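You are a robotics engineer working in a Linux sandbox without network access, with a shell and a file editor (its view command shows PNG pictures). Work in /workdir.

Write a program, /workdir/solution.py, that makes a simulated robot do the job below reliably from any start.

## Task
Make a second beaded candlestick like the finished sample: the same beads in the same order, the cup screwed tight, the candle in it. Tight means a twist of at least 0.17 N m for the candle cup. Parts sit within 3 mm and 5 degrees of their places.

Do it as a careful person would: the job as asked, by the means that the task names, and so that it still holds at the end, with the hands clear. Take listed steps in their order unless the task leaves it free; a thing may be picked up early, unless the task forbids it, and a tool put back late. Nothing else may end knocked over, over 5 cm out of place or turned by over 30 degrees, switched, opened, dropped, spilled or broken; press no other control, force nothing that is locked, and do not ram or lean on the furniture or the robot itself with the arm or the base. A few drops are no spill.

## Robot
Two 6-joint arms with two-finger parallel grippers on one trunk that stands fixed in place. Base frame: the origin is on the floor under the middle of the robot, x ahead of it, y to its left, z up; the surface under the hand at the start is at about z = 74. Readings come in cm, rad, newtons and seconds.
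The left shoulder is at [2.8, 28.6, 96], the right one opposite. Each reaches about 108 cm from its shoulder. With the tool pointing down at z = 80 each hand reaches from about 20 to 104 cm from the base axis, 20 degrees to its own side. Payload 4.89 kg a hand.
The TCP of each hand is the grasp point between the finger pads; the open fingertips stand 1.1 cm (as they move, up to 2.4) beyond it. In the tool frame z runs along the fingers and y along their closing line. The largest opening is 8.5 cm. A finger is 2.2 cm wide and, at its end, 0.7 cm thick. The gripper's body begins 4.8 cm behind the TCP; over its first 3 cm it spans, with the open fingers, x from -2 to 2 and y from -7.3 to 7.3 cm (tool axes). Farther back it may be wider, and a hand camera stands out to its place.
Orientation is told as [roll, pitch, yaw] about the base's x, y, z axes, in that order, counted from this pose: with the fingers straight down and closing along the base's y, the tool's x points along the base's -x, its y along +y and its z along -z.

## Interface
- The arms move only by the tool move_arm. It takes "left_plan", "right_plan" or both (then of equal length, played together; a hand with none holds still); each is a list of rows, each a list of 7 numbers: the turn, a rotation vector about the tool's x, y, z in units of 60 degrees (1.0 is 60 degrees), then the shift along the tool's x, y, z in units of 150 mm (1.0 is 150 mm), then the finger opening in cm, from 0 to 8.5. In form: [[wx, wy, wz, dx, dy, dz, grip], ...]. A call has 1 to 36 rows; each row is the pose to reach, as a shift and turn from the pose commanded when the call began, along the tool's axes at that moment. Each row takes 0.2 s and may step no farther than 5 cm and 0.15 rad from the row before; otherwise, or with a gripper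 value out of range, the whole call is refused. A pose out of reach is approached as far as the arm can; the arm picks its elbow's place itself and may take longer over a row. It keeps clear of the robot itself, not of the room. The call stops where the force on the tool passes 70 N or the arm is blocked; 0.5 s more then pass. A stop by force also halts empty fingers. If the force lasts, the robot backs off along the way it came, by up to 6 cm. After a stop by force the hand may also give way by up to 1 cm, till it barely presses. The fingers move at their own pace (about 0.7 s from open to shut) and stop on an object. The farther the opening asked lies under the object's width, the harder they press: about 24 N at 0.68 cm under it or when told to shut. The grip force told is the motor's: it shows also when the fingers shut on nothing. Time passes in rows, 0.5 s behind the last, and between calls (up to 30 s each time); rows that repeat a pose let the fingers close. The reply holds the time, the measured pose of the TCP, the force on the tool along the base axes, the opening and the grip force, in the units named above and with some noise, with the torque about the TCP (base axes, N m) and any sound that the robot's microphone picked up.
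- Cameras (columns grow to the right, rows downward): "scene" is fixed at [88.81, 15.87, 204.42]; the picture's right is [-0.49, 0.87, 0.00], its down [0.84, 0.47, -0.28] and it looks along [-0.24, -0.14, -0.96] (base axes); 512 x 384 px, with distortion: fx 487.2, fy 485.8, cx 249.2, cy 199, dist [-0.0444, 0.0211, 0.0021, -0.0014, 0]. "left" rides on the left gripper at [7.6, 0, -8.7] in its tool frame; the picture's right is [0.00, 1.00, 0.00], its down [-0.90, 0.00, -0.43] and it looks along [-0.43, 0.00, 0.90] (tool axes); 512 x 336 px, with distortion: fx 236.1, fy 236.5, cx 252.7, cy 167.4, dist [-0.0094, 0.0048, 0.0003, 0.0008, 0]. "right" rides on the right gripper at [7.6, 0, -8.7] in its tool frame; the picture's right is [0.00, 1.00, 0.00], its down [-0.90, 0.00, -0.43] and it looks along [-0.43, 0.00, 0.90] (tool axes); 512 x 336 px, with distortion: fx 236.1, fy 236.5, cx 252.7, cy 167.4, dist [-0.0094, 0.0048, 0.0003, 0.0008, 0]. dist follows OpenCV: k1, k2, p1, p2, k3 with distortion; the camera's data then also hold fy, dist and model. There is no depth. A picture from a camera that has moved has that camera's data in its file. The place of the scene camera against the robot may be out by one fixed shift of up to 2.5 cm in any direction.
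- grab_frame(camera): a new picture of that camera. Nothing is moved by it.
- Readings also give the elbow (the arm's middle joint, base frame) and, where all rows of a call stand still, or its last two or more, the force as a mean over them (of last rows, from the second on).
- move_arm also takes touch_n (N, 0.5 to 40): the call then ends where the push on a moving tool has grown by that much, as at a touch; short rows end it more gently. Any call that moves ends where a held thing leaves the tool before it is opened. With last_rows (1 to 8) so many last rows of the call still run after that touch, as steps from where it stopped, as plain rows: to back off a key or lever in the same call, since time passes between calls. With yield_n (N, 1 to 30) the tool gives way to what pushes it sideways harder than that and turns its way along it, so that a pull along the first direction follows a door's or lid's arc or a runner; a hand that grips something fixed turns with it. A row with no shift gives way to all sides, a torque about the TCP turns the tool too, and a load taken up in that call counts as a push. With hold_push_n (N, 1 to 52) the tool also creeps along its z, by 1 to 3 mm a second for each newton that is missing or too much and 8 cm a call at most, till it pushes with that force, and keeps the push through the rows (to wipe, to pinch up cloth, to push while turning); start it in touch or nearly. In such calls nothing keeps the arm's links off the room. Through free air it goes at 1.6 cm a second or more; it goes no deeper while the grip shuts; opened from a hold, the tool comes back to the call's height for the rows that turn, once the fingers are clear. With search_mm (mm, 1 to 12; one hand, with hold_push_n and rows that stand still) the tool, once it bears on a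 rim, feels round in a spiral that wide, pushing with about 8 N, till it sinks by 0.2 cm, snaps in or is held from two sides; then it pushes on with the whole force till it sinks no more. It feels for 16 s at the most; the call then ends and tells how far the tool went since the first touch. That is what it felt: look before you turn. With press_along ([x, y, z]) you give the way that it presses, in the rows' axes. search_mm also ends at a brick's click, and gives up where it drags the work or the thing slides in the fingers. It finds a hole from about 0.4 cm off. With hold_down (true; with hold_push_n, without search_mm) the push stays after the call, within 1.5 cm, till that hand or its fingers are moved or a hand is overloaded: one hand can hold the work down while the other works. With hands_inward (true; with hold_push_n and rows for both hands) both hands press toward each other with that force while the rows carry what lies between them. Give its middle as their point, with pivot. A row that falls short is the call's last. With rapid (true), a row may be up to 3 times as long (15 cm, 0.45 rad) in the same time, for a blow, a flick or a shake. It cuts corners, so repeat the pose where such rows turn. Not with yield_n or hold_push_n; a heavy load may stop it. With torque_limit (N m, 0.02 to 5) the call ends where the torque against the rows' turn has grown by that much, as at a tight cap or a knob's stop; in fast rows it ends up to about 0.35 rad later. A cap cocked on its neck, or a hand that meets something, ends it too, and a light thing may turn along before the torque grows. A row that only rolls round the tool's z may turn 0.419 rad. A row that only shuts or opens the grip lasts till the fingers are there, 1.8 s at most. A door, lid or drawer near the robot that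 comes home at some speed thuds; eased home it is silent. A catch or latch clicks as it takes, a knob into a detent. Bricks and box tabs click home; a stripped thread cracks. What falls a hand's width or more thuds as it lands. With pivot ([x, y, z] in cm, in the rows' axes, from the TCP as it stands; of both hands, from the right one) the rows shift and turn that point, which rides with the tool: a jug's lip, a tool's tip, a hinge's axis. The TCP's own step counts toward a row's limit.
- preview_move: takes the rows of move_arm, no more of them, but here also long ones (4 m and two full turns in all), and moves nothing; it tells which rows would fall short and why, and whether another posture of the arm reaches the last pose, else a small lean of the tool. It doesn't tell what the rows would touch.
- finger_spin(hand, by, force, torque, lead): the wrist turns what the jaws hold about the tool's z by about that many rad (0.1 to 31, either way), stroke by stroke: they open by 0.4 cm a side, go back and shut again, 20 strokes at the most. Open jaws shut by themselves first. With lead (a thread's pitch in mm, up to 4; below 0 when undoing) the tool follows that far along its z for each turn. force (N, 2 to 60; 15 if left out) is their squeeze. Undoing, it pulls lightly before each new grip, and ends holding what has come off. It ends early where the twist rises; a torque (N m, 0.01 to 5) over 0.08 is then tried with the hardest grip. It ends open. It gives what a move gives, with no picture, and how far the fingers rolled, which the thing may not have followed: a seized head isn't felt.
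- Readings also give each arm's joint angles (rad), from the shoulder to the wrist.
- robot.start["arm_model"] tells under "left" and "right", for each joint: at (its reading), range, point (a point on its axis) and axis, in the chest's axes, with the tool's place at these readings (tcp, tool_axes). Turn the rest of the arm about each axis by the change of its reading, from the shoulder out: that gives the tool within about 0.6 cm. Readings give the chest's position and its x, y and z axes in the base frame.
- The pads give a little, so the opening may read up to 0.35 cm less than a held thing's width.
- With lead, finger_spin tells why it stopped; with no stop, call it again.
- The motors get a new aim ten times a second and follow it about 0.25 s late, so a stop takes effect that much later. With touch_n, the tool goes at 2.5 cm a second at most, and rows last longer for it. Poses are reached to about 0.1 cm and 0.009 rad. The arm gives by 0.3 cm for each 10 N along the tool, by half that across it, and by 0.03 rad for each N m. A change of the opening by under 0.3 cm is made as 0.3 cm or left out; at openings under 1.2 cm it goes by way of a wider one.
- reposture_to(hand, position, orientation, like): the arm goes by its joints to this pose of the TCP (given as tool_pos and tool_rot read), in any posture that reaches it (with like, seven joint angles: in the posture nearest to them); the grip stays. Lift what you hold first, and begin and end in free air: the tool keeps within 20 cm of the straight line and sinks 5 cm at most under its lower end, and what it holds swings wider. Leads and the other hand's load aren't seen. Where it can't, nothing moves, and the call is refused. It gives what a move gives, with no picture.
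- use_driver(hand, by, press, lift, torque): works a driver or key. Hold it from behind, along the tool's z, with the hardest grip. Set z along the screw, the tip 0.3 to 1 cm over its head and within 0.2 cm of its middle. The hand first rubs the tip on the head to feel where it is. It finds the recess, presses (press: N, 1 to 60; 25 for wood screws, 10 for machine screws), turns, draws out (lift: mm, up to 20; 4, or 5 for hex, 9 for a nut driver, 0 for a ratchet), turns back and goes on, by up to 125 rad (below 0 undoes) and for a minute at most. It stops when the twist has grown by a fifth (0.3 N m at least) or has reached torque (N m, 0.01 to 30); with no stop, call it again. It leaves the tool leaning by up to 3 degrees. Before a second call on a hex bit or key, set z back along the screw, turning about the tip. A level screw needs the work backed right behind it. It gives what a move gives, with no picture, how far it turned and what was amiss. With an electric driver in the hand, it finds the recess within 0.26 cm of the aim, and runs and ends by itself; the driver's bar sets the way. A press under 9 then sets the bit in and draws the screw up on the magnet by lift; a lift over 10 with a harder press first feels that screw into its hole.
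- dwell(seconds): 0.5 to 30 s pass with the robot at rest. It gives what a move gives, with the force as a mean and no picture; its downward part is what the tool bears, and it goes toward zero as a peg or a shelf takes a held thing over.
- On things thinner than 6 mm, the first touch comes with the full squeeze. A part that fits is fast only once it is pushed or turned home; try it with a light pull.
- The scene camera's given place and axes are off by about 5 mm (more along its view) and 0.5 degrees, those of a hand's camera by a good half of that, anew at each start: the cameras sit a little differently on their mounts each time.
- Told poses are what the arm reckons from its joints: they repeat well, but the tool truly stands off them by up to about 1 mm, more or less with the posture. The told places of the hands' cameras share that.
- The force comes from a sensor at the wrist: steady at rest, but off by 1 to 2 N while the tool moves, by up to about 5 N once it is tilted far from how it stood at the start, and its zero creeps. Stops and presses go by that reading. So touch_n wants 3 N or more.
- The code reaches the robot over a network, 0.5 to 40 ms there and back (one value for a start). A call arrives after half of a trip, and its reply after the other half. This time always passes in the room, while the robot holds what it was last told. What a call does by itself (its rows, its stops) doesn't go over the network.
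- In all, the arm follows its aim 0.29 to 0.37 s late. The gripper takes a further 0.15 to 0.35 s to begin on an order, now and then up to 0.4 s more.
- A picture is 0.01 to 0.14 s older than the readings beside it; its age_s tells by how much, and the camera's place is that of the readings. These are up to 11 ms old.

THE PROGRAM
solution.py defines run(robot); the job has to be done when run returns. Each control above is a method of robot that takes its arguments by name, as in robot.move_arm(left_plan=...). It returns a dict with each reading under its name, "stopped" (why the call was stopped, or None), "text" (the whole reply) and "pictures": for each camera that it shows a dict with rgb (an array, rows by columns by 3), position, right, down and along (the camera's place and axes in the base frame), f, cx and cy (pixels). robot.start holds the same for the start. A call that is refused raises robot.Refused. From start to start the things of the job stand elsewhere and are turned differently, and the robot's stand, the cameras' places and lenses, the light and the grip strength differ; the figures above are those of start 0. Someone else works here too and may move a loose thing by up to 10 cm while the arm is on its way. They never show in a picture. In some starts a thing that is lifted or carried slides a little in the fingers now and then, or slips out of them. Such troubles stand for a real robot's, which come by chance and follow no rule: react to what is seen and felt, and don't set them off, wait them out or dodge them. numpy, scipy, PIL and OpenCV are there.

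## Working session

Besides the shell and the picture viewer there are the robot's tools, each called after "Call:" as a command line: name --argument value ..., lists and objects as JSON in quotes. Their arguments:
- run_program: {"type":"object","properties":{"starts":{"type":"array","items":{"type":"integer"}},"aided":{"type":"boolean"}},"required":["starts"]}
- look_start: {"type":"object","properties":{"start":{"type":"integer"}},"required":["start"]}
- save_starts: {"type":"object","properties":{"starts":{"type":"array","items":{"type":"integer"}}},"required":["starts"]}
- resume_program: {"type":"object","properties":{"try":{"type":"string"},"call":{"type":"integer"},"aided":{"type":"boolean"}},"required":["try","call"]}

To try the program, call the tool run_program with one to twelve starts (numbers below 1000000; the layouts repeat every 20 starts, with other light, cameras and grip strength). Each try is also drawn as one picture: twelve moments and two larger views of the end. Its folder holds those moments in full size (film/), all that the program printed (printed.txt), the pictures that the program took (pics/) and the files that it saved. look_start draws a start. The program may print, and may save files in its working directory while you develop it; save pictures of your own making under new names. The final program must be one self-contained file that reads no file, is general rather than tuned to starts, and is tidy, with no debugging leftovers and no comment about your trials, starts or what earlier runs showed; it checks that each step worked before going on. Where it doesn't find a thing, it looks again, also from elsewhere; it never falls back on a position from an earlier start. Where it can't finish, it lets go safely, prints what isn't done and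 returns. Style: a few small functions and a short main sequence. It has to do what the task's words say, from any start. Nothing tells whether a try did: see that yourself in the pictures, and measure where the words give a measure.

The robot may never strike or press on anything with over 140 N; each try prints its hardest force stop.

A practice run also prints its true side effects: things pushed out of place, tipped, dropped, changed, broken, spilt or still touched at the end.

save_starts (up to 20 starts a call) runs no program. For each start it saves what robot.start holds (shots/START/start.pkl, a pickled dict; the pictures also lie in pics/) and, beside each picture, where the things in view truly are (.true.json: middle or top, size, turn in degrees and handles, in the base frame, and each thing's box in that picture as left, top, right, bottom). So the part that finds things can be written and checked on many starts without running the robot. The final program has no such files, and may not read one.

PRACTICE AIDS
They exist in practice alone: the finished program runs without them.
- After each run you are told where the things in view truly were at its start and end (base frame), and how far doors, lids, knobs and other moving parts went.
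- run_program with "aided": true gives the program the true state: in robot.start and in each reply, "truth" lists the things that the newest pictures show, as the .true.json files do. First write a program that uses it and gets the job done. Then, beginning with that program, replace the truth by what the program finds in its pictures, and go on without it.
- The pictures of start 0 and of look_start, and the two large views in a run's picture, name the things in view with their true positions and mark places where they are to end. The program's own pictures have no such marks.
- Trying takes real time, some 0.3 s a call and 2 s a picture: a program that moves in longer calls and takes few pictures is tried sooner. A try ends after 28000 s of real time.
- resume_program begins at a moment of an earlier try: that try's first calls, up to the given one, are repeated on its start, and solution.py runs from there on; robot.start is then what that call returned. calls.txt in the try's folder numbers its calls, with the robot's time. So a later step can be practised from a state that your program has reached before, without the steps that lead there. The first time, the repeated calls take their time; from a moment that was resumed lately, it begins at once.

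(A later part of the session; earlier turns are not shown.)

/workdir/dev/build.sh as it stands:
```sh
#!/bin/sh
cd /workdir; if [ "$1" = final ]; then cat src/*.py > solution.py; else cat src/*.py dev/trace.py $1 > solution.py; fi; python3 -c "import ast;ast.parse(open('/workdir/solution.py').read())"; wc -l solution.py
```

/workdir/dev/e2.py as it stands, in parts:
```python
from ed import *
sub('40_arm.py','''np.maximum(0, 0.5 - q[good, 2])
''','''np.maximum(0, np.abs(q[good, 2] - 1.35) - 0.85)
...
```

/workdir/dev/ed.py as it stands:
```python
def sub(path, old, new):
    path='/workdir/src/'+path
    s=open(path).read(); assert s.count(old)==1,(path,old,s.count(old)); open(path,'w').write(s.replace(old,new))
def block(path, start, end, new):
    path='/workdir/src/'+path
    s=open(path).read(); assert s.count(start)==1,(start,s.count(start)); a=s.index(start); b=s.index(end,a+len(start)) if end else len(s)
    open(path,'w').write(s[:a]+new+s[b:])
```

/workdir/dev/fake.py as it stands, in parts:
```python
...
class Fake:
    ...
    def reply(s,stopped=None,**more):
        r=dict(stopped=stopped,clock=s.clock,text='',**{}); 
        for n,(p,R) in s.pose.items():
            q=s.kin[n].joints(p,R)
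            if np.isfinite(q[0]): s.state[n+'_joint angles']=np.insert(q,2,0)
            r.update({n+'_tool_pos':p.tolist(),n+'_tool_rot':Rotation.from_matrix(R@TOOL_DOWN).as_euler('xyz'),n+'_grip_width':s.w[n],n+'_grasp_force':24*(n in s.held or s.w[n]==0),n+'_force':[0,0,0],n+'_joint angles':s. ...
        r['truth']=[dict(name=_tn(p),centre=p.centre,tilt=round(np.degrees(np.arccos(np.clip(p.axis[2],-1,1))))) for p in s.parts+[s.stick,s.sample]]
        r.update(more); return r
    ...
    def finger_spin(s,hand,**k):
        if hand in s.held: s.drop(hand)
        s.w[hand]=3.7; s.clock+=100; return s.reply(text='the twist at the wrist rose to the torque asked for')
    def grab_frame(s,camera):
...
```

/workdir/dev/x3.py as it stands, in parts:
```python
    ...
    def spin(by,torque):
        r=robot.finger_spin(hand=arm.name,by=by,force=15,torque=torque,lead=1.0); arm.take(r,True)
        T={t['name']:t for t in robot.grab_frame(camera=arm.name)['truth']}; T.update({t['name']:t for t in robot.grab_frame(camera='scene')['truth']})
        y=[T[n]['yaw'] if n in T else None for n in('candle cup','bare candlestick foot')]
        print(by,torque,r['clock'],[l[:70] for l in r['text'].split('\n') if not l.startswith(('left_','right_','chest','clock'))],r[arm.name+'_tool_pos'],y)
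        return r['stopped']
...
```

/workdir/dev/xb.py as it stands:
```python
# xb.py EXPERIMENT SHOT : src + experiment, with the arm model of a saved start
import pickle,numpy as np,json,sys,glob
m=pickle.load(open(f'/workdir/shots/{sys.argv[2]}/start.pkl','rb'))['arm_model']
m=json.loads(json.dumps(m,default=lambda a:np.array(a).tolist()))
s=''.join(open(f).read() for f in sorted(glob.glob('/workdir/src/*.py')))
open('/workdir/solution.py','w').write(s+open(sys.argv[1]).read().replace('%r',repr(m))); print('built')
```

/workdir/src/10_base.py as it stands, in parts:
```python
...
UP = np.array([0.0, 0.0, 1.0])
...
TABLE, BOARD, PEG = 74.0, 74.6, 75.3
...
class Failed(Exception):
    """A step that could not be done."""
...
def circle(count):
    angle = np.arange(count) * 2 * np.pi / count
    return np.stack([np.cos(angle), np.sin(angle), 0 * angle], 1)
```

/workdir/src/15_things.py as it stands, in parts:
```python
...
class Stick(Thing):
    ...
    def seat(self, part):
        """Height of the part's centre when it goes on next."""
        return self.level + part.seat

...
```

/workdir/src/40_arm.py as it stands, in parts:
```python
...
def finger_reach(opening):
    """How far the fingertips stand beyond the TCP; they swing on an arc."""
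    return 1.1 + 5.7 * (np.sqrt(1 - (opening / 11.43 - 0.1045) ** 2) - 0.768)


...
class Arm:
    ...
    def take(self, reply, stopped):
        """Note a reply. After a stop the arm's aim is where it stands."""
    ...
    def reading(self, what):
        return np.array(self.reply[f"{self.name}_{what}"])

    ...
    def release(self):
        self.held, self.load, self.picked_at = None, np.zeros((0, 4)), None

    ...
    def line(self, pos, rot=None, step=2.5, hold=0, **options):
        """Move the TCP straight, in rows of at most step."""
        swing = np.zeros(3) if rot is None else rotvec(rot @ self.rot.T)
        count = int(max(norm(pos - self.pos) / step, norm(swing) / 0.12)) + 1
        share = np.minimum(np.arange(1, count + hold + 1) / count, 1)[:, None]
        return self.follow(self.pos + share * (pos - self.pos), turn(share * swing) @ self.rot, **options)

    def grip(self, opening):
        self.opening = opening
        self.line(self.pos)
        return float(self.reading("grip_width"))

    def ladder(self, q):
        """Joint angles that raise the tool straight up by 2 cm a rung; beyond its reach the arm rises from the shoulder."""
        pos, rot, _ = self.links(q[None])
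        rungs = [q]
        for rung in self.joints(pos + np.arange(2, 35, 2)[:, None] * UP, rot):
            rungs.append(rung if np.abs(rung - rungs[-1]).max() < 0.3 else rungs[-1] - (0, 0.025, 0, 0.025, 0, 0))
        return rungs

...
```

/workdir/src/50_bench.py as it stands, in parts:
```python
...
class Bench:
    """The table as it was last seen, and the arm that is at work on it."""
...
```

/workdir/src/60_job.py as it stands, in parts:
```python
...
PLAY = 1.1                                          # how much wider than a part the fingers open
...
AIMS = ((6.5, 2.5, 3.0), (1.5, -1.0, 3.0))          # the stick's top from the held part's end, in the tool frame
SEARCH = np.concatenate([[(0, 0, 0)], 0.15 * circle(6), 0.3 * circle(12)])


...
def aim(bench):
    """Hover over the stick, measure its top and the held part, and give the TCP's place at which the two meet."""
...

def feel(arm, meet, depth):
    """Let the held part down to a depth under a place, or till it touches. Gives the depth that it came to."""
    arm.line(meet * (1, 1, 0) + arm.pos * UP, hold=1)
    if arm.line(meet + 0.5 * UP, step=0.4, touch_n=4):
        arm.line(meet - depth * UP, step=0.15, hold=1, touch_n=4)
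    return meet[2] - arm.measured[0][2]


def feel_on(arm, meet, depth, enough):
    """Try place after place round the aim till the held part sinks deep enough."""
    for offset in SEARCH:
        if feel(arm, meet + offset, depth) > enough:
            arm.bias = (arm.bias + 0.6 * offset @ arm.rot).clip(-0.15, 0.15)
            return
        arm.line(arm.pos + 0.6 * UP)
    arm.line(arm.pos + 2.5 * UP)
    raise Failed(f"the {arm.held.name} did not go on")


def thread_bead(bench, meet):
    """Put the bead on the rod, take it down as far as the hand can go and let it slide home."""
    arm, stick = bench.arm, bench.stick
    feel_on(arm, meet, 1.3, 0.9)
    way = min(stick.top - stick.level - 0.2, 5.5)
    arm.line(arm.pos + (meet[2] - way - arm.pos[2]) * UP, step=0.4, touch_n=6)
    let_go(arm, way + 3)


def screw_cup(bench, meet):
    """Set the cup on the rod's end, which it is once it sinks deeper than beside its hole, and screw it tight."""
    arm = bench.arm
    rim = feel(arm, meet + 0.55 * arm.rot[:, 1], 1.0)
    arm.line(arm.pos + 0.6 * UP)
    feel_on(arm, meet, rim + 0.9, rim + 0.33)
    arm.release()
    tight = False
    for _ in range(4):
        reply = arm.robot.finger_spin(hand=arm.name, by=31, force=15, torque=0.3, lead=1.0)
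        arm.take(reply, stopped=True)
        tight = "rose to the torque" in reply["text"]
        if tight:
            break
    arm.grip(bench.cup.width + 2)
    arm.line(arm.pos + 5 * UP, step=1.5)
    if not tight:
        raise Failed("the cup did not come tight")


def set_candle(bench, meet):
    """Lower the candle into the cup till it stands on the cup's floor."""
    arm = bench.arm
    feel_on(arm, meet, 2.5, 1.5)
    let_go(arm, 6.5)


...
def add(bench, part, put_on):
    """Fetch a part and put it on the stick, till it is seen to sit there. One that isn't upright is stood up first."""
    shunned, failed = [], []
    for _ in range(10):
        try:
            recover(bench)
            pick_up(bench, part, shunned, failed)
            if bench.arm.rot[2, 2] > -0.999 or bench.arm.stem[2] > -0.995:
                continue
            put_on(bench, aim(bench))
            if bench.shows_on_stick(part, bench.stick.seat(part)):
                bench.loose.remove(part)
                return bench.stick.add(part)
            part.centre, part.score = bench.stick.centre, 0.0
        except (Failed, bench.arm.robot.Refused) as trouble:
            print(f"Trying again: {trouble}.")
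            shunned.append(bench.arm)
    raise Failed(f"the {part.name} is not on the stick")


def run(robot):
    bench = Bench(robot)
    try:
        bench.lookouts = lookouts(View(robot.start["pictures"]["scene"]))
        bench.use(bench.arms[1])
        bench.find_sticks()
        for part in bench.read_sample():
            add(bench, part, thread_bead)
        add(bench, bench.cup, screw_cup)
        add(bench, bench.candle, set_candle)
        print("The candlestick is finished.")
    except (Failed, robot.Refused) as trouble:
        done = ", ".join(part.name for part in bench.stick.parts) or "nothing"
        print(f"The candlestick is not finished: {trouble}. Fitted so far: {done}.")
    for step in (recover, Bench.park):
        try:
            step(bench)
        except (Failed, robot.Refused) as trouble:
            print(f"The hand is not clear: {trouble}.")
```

```bash
cd /workdir; cat runs/02[01]_*/printed.txt | cut -c1-250; cat runs/01[89]_*/printed.txt | cut -c1-250
```

```text
31 0.12 642.2 ['fingers rolled: 18.326', 'strokes: 7'] [63.0, -8.76, 95.93] [-119.0, 92.0]
31 0.12 688.6 ['fingers rolled: 6.667', 'strokes: 5', 'stopped: the twist at the wrist rose to the torque asked for'] [62.99, -8.78, 95.81] [-153.0, 92.0]
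0.5 0.12 701.3 ['fingers rolled: 0.0', 'strokes: 2', 'stopped: the twist at the wrist rose to the torque asked for'] [62.99, -8.78, 95.82] [-153.0, 92.0]
0.5 0.16 714.0 ['fingers rolled: 0.0', 'strokes: 2', 'stopped: the twist at the wrist rose to the torque asked for'] [62.97, -8.79, 95.82] [-158.0, 92.0]
0.5 0.2 726.5 ['fingers rolled: 0.0', 'strokes: 2', 'stopped: the twist at the wrist rose to the torque asked for'] [62.94, -8.79, 95.82] [-164.0, 92.0]
0.5 0.2 738.7 ['fingers rolled: 0.0', 'strokes: 2', 'stopped: the twist at the wrist rose to the torque asked for'] [62.98, -8.79, 95.83] [-166.0, 92.0]
0.5 0.25 745.5 ['fingers rolled: 0.506', 'strokes: 1'] [63.01, -8.8, 95.83] [-167.0, 92.0]
0.5 0.32 751.9 ['fingers rolled: 0.506', 'strokes: 1'] [63.0, -8.8, 95.83] [-167.0, 92.0]
0.5 0.32 759.0 ['fingers rolled: 0.506', 'strokes: 1'] [63.0, -8.81, 95.84] [-168.0, 92.0]
31 0.12 730.6 ['fingers rolled: 18.326', 'strokes: 7'] [55.78, 12.25, 95.88] [87.0, -177.0]
31 0.12 778.8 ['fingers rolled: 6.65', 'strokes: 5', 'stopped: the twist at the wrist rose to the torque asked for'] [55.8, 12.25, 95.89] [52.0, -177.0]
0.5 0.12 791.6 ['fingers rolled: 0.0', 'strokes: 2', 'stopped: the twist at the wrist rose to the torque asked for'] [55.8, 12.25, 95.9] [50.0, -177.0]
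0.5 0.16 804.6 ['fingers rolled: 0.0', 'strokes: 2', 'stopped: the twist at the wrist rose to the torque asked for'] [55.8, 12.24, 95.92] [43.0, -177.0]
0.5 0.2 818.2 ['fingers rolled: 0.0', 'strokes: 2', 'stopped: the twist at the wrist rose to the torque asked for'] [55.8, 12.24, 95.92] [41.0, -177.0]
0.5 0.2 831.0 ['fingers rolled: 0.0', 'strokes: 2', 'stopped: the twist at the wrist rose to the torque asked for'] [55.8, 12.23, 95.93] [41.0, -177.0]
0.5 0.25 838.3 ['fingers rolled: 0.506', 'strokes: 1'] [55.78, 12.22, 95.93] [40.0, -177.0]
0.5 0.32 845.2 ['fingers rolled: 0.506', 'strokes: 1'] [55.79, 12.26, 95.93] [39.0, -177.0]
0.5 0.32 851.9 ['fingers rolled: 0.506', 'strokes: 1'] [55.75, 12.24, 95.93] [39.0, -177.0]
642.2 None | ['fingers rolled: 18.326', 'strokes: 7'] [63.0, -8.76, 95.93] [-0.04, 0.0, -0.02]
699.4 the twist at the wrist rose to the torque asked for | ['fingers rolled: 7.313', 'strokes: 6', 'stopped: the twist at the wrist rose to the torque asked for'] [62.92, -8.79, 95.85] [0.01, 0.06, -0.03]
gripped 2.88 20.5 [-0.01  0.01 -0.05] [0.2 0.1 0.1]
undo [-0.11, -0.09, -0.1, -0.08, -0.1, -0.1, -0.07, -0.08, -0.1, -0.06, -0.08, -0.08, -0.06, -0.07, -0.08, -0.06]
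redo [0.02, 0.02, 0.02, 0.03, 0.06, 0.05, 0.05, 0.04, 0.0, 0.04, 0.07, 0.05, 0.08, 0.06, 0.08, 0.08, 0.09, 0.15, 0.11, 0.11, 0.13, 0.13, 0.07, 0.13, 0.07, 0.13, 0.1, 0.08, 0.1, 0.14, 0.11, 0.11, 0.12, 0.08, 0.15, 0.16]
731.3 None | ['fingers rolled: 18.326', 'strokes: 7'] [55.76, 12.28, 95.89] [-0.05, 0.11, 0.0]
780.5 the twist at the wrist rose to the torque asked for | ['fingers rolled: 7.086', 'strokes: 5', 'stopped: the twist at the wrist rose to the torque asked for'] [55.74, 12.27, 95.84] [0.01, 0.11, 0.0]
gripped 2.89 21.8 [-0.04  0.09  0.01] [0.6 0.4 0.3]
undo [-0.1, -0.09, -0.1, -0.08, -0.12, -0.11, -0.11, -0.18, -0.1, -0.09, -0.13, -0.11, -0.09, -0.09, -0.08, -0.06]
redo [0.08, 0.07, 0.08, 0.09, 0.09, 0.1, 0.17, 0.12, 0.1, 0.13, 0.11, 0.07, 0.13, 0.13, 0.18, 0.11, 0.13, 0.13, 0.12, 0.08, 0.1, 0.11, 0.07, 0.08, 0.1, 0.1, 0.09, 0.11, 0.1, 0.12, 0.14, 0.13, 0.14, 0.13, 0.12, 0.12]
```

```bash
cd /workdir/dev && cat > e3.py <<'EOF'
from ed import *
sub('60_job.py','''SEARCH = np.concatenate([[(0, 0, 0)], 0.15 * circle(6), 0.3 * circle(12)])
''','''SEARCH = ((0, 1), (0.14, 6), (0.07, 6), (0.26, 10), (0.1, 6))      # rings of places to feel at: radius and count
TWISTS = (0.28, 0.28, 0.22, 0.19)                   # N m; the lower ones are for fingers that slip at the higher
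''')
block('60_job.py','def feel(arm','def thread_bead','''def feel(arm, meet, depth):
    """Let the held part down to a depth under a place, or till it touches. Gives the depth that it came to."""
    height = max(arm.pos[2], meet[2] + 0.55) * UP
    arm.line(arm.pos * (1, 1, 0) + height)
    arm.line(meet * (1, 1, 0) + height, hold=1)
    if arm.line(meet + 0.5 * UP, step=0.4, touch_n=4):
        arm.line(meet - depth * UP, step=0.15, hold=1, touch_n=4)
    return meet[2] - arm.measured[0][2]


def feel_on(arm, meet, depth, enough):
    """Try rings of places, each round those where the held part sank deepest, till it sinks deep enough."""
    middle, offsets, depths = np.zeros(3), [], []
    for radius, count in SEARCH:
        for offset in middle + radius * circle(count):
            offsets.append(offset)
            depths.append(feel(arm, meet + offset, depth))
            if depths[-1] > enough:
                arm.bias = (arm.bias + 0.6 * offset @ arm.rot).clip(-0.15, 0.15)
                return
        middle = np.average(offsets, 0, np.exp(20 * np.array(depths)))
    arm.line(arm.pos + 3 * UP)
    raise Failed(f"the {arm.held.name} did not go on")


''')
block('60_job.py','def screw_cup','def set_candle','''def screw_cup(bench, meet):
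    """Set the cup on the rod's end, which it is once it sinks deeper than beside its hole, spin it down and
    tighten it by its dish, where the fingers have the longest lever. Tells whether it came tight."""
    arm, cup, stick = bench.arm, bench.cup, bench.stick
    rim = feel(arm, meet + 0.55 * arm.rot[:, 1], 1.0)
    feel_on(arm, meet, rim + 0.9, rim + 0.33)
    arm.release()
    seated = any(arm.spin(31, 0.12) for _ in range(3))
    dish = TABLE + stick.seat(cup) + cup.waist - 0.5 + finger_reach(2 * cup.radius)
    arm.grip(2 * cup.radius + PLAY)
    arm.line(arm.pos * (1, 1, 0) + dish * UP, step=0.3, hold=1, touch_n=5)
    tight = seated and any(arm.spin(2, torque) for torque in TWISTS)
    arm.grip(2 * cup.radius + PLAY)
    arm.line(arm.pos + 6 * UP, step=1.5)
    return tight


''')
sub('40_arm.py','''    def ladder(self''','''    def spin(self, angle, torque):
        """Screw on what stands between the fingers. Tells whether the twist rose to the torque."""
        self.take(self.robot.finger_spin(hand=self.name, by=angle, force=15, torque=torque, lead=1.0), stopped=True)
        return "rose to the torque" in self.reply["text"]

    def ladder(self''')
sub('60_job.py','''    """Fetch a part and put it on the stick, till it is seen to sit there. One that isn't upright is stood up first."""
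''','''    """Fetch a part and put it on the stick, till it is seen to sit there; one that isn't upright is stood up first.
    Gives what put_on told."""
''')
sub('60_job.py','''            put_on(bench, aim(bench))
''','''            told = put_on(bench, aim(bench))
''')
sub('60_job.py','''                return bench.stick.add(part)
''','''                bench.stick.add(part)
                return told
''')
sub('60_job.py','''        add(bench, bench.cup, screw_cup)
''','''        if not add(bench, bench.cup, screw_cup):
            raise Failed("the cup did not come tight")
''')
EOF
python3 e3.py; cat > x4.py <<'EOF'


_START=%r
def run(robot):
    st=dict(robot.start); st.setdefault('arm_model',_START)
    class R:
        start=st; Refused=robot.Refused
        def __getattr__(s,n): return getattr(robot,n)
    b=Bench(R()); arm=min(b.arms,key=lambda a:a.reading('grip_width')); arm.opening=0
    def show(tag):
        r=arm.reply
        T={t['name']:t for t in robot.grab_frame(camera=arm.name)['truth']}; T.update({t['name']:t for t in robot.grab_frame(camera='scene')['truth']})
        y=[(T[n]['yaw'],T[n]['centre']) if n in T else None for n in('candle cup','bare candlestick foot')]
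        print(tag,r['clock'],[l[:70] for l in r['text'].split('\n') if not l.startswith(('left_','right_','chest','clock'))],r[arm.name+'_tool_pos'],r[arm.name+'_grip_width'],y)
    cup,stick=b.cup,b.stick
    for k in (0,3,6,9,2,4,7,1): stick.add(b.beads[k])
    seated=any(arm.spin(31,0.12) for _ in range(3)); show(seated)
    dish = TABLE + stick.seat(cup) + cup.waist - 0.5 + finger_reach(2 * cup.radius)
    arm.grip(2 * cup.radius + PLAY)
    print(arm.line(arm.pos * (1, 1, 0) + dish * UP, step=0.3, hold=1, touch_n=5)); show('down')
    for t in TWISTS:
        ok=arm.spin(2,t); show((t,ok))
        if ok: break
    arm.grip(2 * cup.radius + PLAY)
    arm.line(arm.pos + 6 * UP, step=1.5); show('end')
EOF
ls /workdir/shots | tr '\n' ' '; python3 xb.py x4.py 15
```

```text
0 1 10 11 12 13 14 15 16 17 18 19 2 3 300 301 302 303 304 305 306 307 308 309 310 311 312 313 314 315 316 317 318 319 4 420 421 422 423 424 425 426 427 428 429 430 431 432 433 434 435 436 437 438 439 5 6 7 8 9 built
```

Call:
resume_program --try "014_start535" --call 341 --aided true

```text
start 535: the program ran to its end; ended at 709 s after 15 calls; force stops 0; side effects: none; picture: runs/022_start535/film.png
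truly, at the start (base frame, cm): bare candlestick foot middle [63.0, -8.8, 83.3], turned 93.0 degrees; black disc bead middle [54.1, -23.9, 75.2], turned 41.0 degrees; teal round bead middle [91.5, 6.5, 75.2], turned 12.0 degrees; small yellow bead middle [64.8, 1.7, 75.1], turned -151.0 degrees; white barrel bead middle [35.8, -26.2, 75.3], turned -137.0 degrees; pink disc bead middle [79.8, 18.0, 74.6], turned 0.0 degrees; purple round bead middle [51.9, -17.0, 75.8], turned -147.0 degrees; small orange bead middle [81.2, -5.0, 75.5], turned 45.0 degrees; white disc bead middle [84.3, 8.7, 75.0], turned -137.0 degrees; candle middle [53.2, -33.9, 78.9], turned 41.0 degrees; candle cup middle [61.5, -28.5, 76.4], turned 166.0 degrees; finished sample candlestick middle [77.9, -34.1, 88.0], turned -142.0 degrees; small green bead middle [48.6, -28.6, 75.5], turned 41.0 degrees; grey bead board middle [51.4, -26.2, 75.0], turned -139.0 degrees; red round bead middle [76.3, -0.1, 75.8], turned 45.0 degrees; beige bead board middle [78.8, 2.5, 74.6], turned -135.0 degrees
truly, at the end (base frame, cm): bare candlestick foot middle [63.0, -8.8, 83.3], turned 92.0 degrees; black disc bead middle [63.0, -8.8, 77.0], turned 67.0 degrees; teal round bead middle [63.0, -8.8, 78.9], turned -38.0 degrees; small yellow bead middle [62.9, -8.8, 81.1], turned 150.0 degrees; pink disc bead middle [63.0, -8.8, 85.3], turned -18.0 degrees; purple round bead middle [63.0, -8.7, 87.2], turned -121.0 degrees; white disc bead middle [62.9, -8.7, 91.0], turned 170.0 degrees; candle middle [53.2, -33.9, 78.9], turned 41.0 degrees; candle cup middle [63.0, -8.8, 93.5], turned -179.0 degrees; red round bead middle [76.3, -0.1, 75.8], turned 45.0 degrees; beige bead board middle [78.8,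 2.5, 74.6], turned -135.0 degrees; grey bead board middle [51.4, -26.2, 75.0], turned -139.0 degrees; small green bead middle [48.6, -28.6, 75.5], turned 41.0 degrees; finished sample candlestick middle [77.9, -34.1, 88.0], turned -142.0 degrees
True 688.6 ['fingers rolled: 6.667', 'strokes: 5', 'stopped: the twist at the wrist rose to the torque asked for'] [62.94, -8.78, 95.87] 4.4 [(-155.0, [63.0, -8.8, 93.5]), (92.0, [63.0, -8.8, 83.3])]
True
down 691.6 ["right joints allow a turn about the tool's z of: [2.793, -3.142]"] [62.99, -8.77, 94.85] 4.92 [(-155.0, [63.0, -8.8, 93.5]), (92.0, [63.0, -8.8, 83.3])]
(0.28, True) 705.8 ['fingers rolled: 0.14', 'strokes: 2', 'stopped: the twist at the wrist rose to the torque asked for'] [63.02, -8.78, 94.87] 5.64 [(-179.0, [63.0, -8.8, 93.5]), (92.0, [63.0, -8.8, 83.3])]
end 708.8 ["right joints allow a turn about the tool's z of: [2.443, -3.491]"] [63.02, -8.78, 100.9] 4.96 [(-179.0, [63.0, -8.8, 93.5]), (92.0, [63.0, -8.8, 83.3])]
```

```bash
cd /workdir/dev && python3 xb.py x4.py 5
```

```text
built
```

Call:
resume_program --try "014_start525" --call 398 --aided true

```text
start 525: the program ran to its end; ended at 800 s after 15 calls; force stops 0; side effects: none; picture: runs/023_start525/film.png
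truly, at the start (base frame, cm): bare candlestick foot middle [63.3, 6.3, 83.3], turned -174.0 degrees; black disc bead middle [49.3, -3.8, 75.2], turned 44.0 degrees; teal round bead middle [67.9, 26.9, 75.8], turned 66.0 degrees; small yellow bead middle [65.1, 22.1, 75.5], turned -123.0 degrees; white barrel bead middle [54.8, -15.6, 75.3], turned -59.0 degrees; pink disc bead middle [87.1, 15.1, 75.0], turned 89.0 degrees; purple round bead middle [48.1, 1.7, 75.8], turned 33.0 degrees; small orange bead middle [74.7, 12.4, 75.5], turned 55.0 degrees; white disc bead middle [76.1, 35.6, 74.6], turned -144.0 degrees; candle middle [49.0, -13.8, 78.9], turned 44.0 degrees; candle cup middle [57.5, -7.0, 76.4], turned 35.0 degrees; finished sample candlestick middle [73.0, -18.1, 88.0], turned -133.0 degrees; small green bead middle [44.1, -8.8, 75.5], turned 44.0 degrees; grey bead board middle [46.7, -6.3, 75.0], turned -136.0 degrees; red round bead middle [72.8, 17.6, 75.8], turned 45.0 degrees; beige bead board middle [75.3, 20.1, 74.6], turned -135.0 degrees
truly, at the end (base frame, cm): bare candlestick foot middle [55.8, 12.3, 83.3], turned -177.0 degrees; black disc bead middle [55.8, 12.3, 77.0], turned 34.0 degrees; teal round bead middle [55.8, 12.3, 78.9], turned 34.0 degrees; pink disc bead middle [55.7, 12.2, 85.3], turned 119.0 degrees; purple round bead middle [55.8, 12.3, 87.2], turned 73.0 degrees; white disc bead middle [55.8, 12.3, 91.0], turned -165.0 degrees; candle middle [49.0, -13.8, 78.9], turned 44.0 degrees; candle cup middle [55.8, 12.3, 93.5], turned 34.0 degrees; red round bead middle [72.8, 17.6, 75.8], turned 45.0 degrees; grey bead board middle [46.7, -6.3, 75.0], turned -136.0 degrees; beige bead board middle [75.3, 20.1, 74.6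], turned -135.0 degrees; small green bead middle [44.1, -8.8, 75.5], turned 44.0 degrees; finished sample candlestick middle [73.0, -18.1, 88.0], turned -133.0 degrees
True 778.9 ['fingers rolled: 6.65', 'strokes: 5', 'stopped: the twist at the wrist rose to the torque asked for'] [55.78, 12.27, 95.85] 4.41 [(50.0, [55.8, 12.3, 93.5]), (-177.0, [55.8, 12.3, 83.3])]
True
down 782.1 ["left joints allow a turn about the tool's z of: [2.967, -2.967]"] [55.79, 12.23, 94.86] 4.92 [(50.0, [55.8, 12.3, 93.5]), (-177.0, [55.8, 12.3, 83.3])]
(0.28, True) 796.7 ['fingers rolled: 0.192', 'strokes: 2', 'stopped: the twist at the wrist rose to the torque asked for'] [55.8, 12.22, 94.85] 5.64 [(34.0, [55.8, 12.3, 93.5]), (-177.0, [55.8, 12.3, 83.3])]
end 799.8 ["left joints allow a turn about the tool's z of: [2.443, -3.491]"] [55.79, 12.22, 100.84] 4.96 [(34.0, [55.8, 12.3, 93.5]), (-177.0, [55.8, 12.3, 83.3])]
```

```bash
cd /workdir && dev/build.sh && (seq 0 19 | OMP_NUM_THREADS=1 timeout 570 xargs -P2 -I{} sh -c 'python3 dev/fake.py {} 2>&1 | tail -4 | cut -c1-200')
```

```text
1240 solution.py
The candlestick is finished.
1 stack 10 clock 618 cpu 35 pics 90 calls 306
The candlestick is finished.
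0 stack 10 clock 690 cpu 38 pics 96 calls 332
The candlestick is finished.
3 stack 10 clock 637 cpu 33 pics 88 calls 300
The candlestick is finished.
2 stack 10 clock 684 cpu 37 pics 96 calls 332
The candlestick is finished.
4 stack 10 clock 551 cpu 28 pics 79 calls 267
The candlestick is finished.
5 stack 10 clock 620 cpu 32 pics 88 calls 298
The candlestick is finished.
6 stack 10 clock 658 cpu 34 pics 92 calls 316
The candlestick is finished.
7 stack 10 clock 679 cpu 33 pics 96 calls 332
The candlestick is finished.
8 stack 10 clock 552 cpu 29 pics 79 calls 267
The candlestick is finished.
9 stack 10 clock 592 cpu 31 pics 84 calls 281
The candlestick is finished.
10 stack 10 clock 644 cpu 34 pics 93 calls 315
The candlestick is finished.
11 stack 10 clock 639 cpu 34 pics 92 calls 311
The candlestick is finished.
12 stack 10 clock 659 cpu 31 pics 92 calls 316
The candlestick is finished.
13 stack 10 clock 662 cpu 32 pics 92 calls 316
The candlestick is finished.
14 stack 10 clock 622 cpu 28 pics 88 calls 298
The candlestick is finished.
15 stack 10 clock 685 cpu 31 pics 100 calls 339
The candlestick is finished.
16 stack 10 clock 661 cpu 29 pics 92 calls 316
The candlestick is finished.
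17 stack 10 clock 728 cpu 36 pics 104 calls 361
The candlestick is finished.
18 stack 10 clock 719 cpu 38 pics 103 calls 356
The candlestick is finished.
19 stack 10 clock 627 cpu 29 pics 91 calls 303
```

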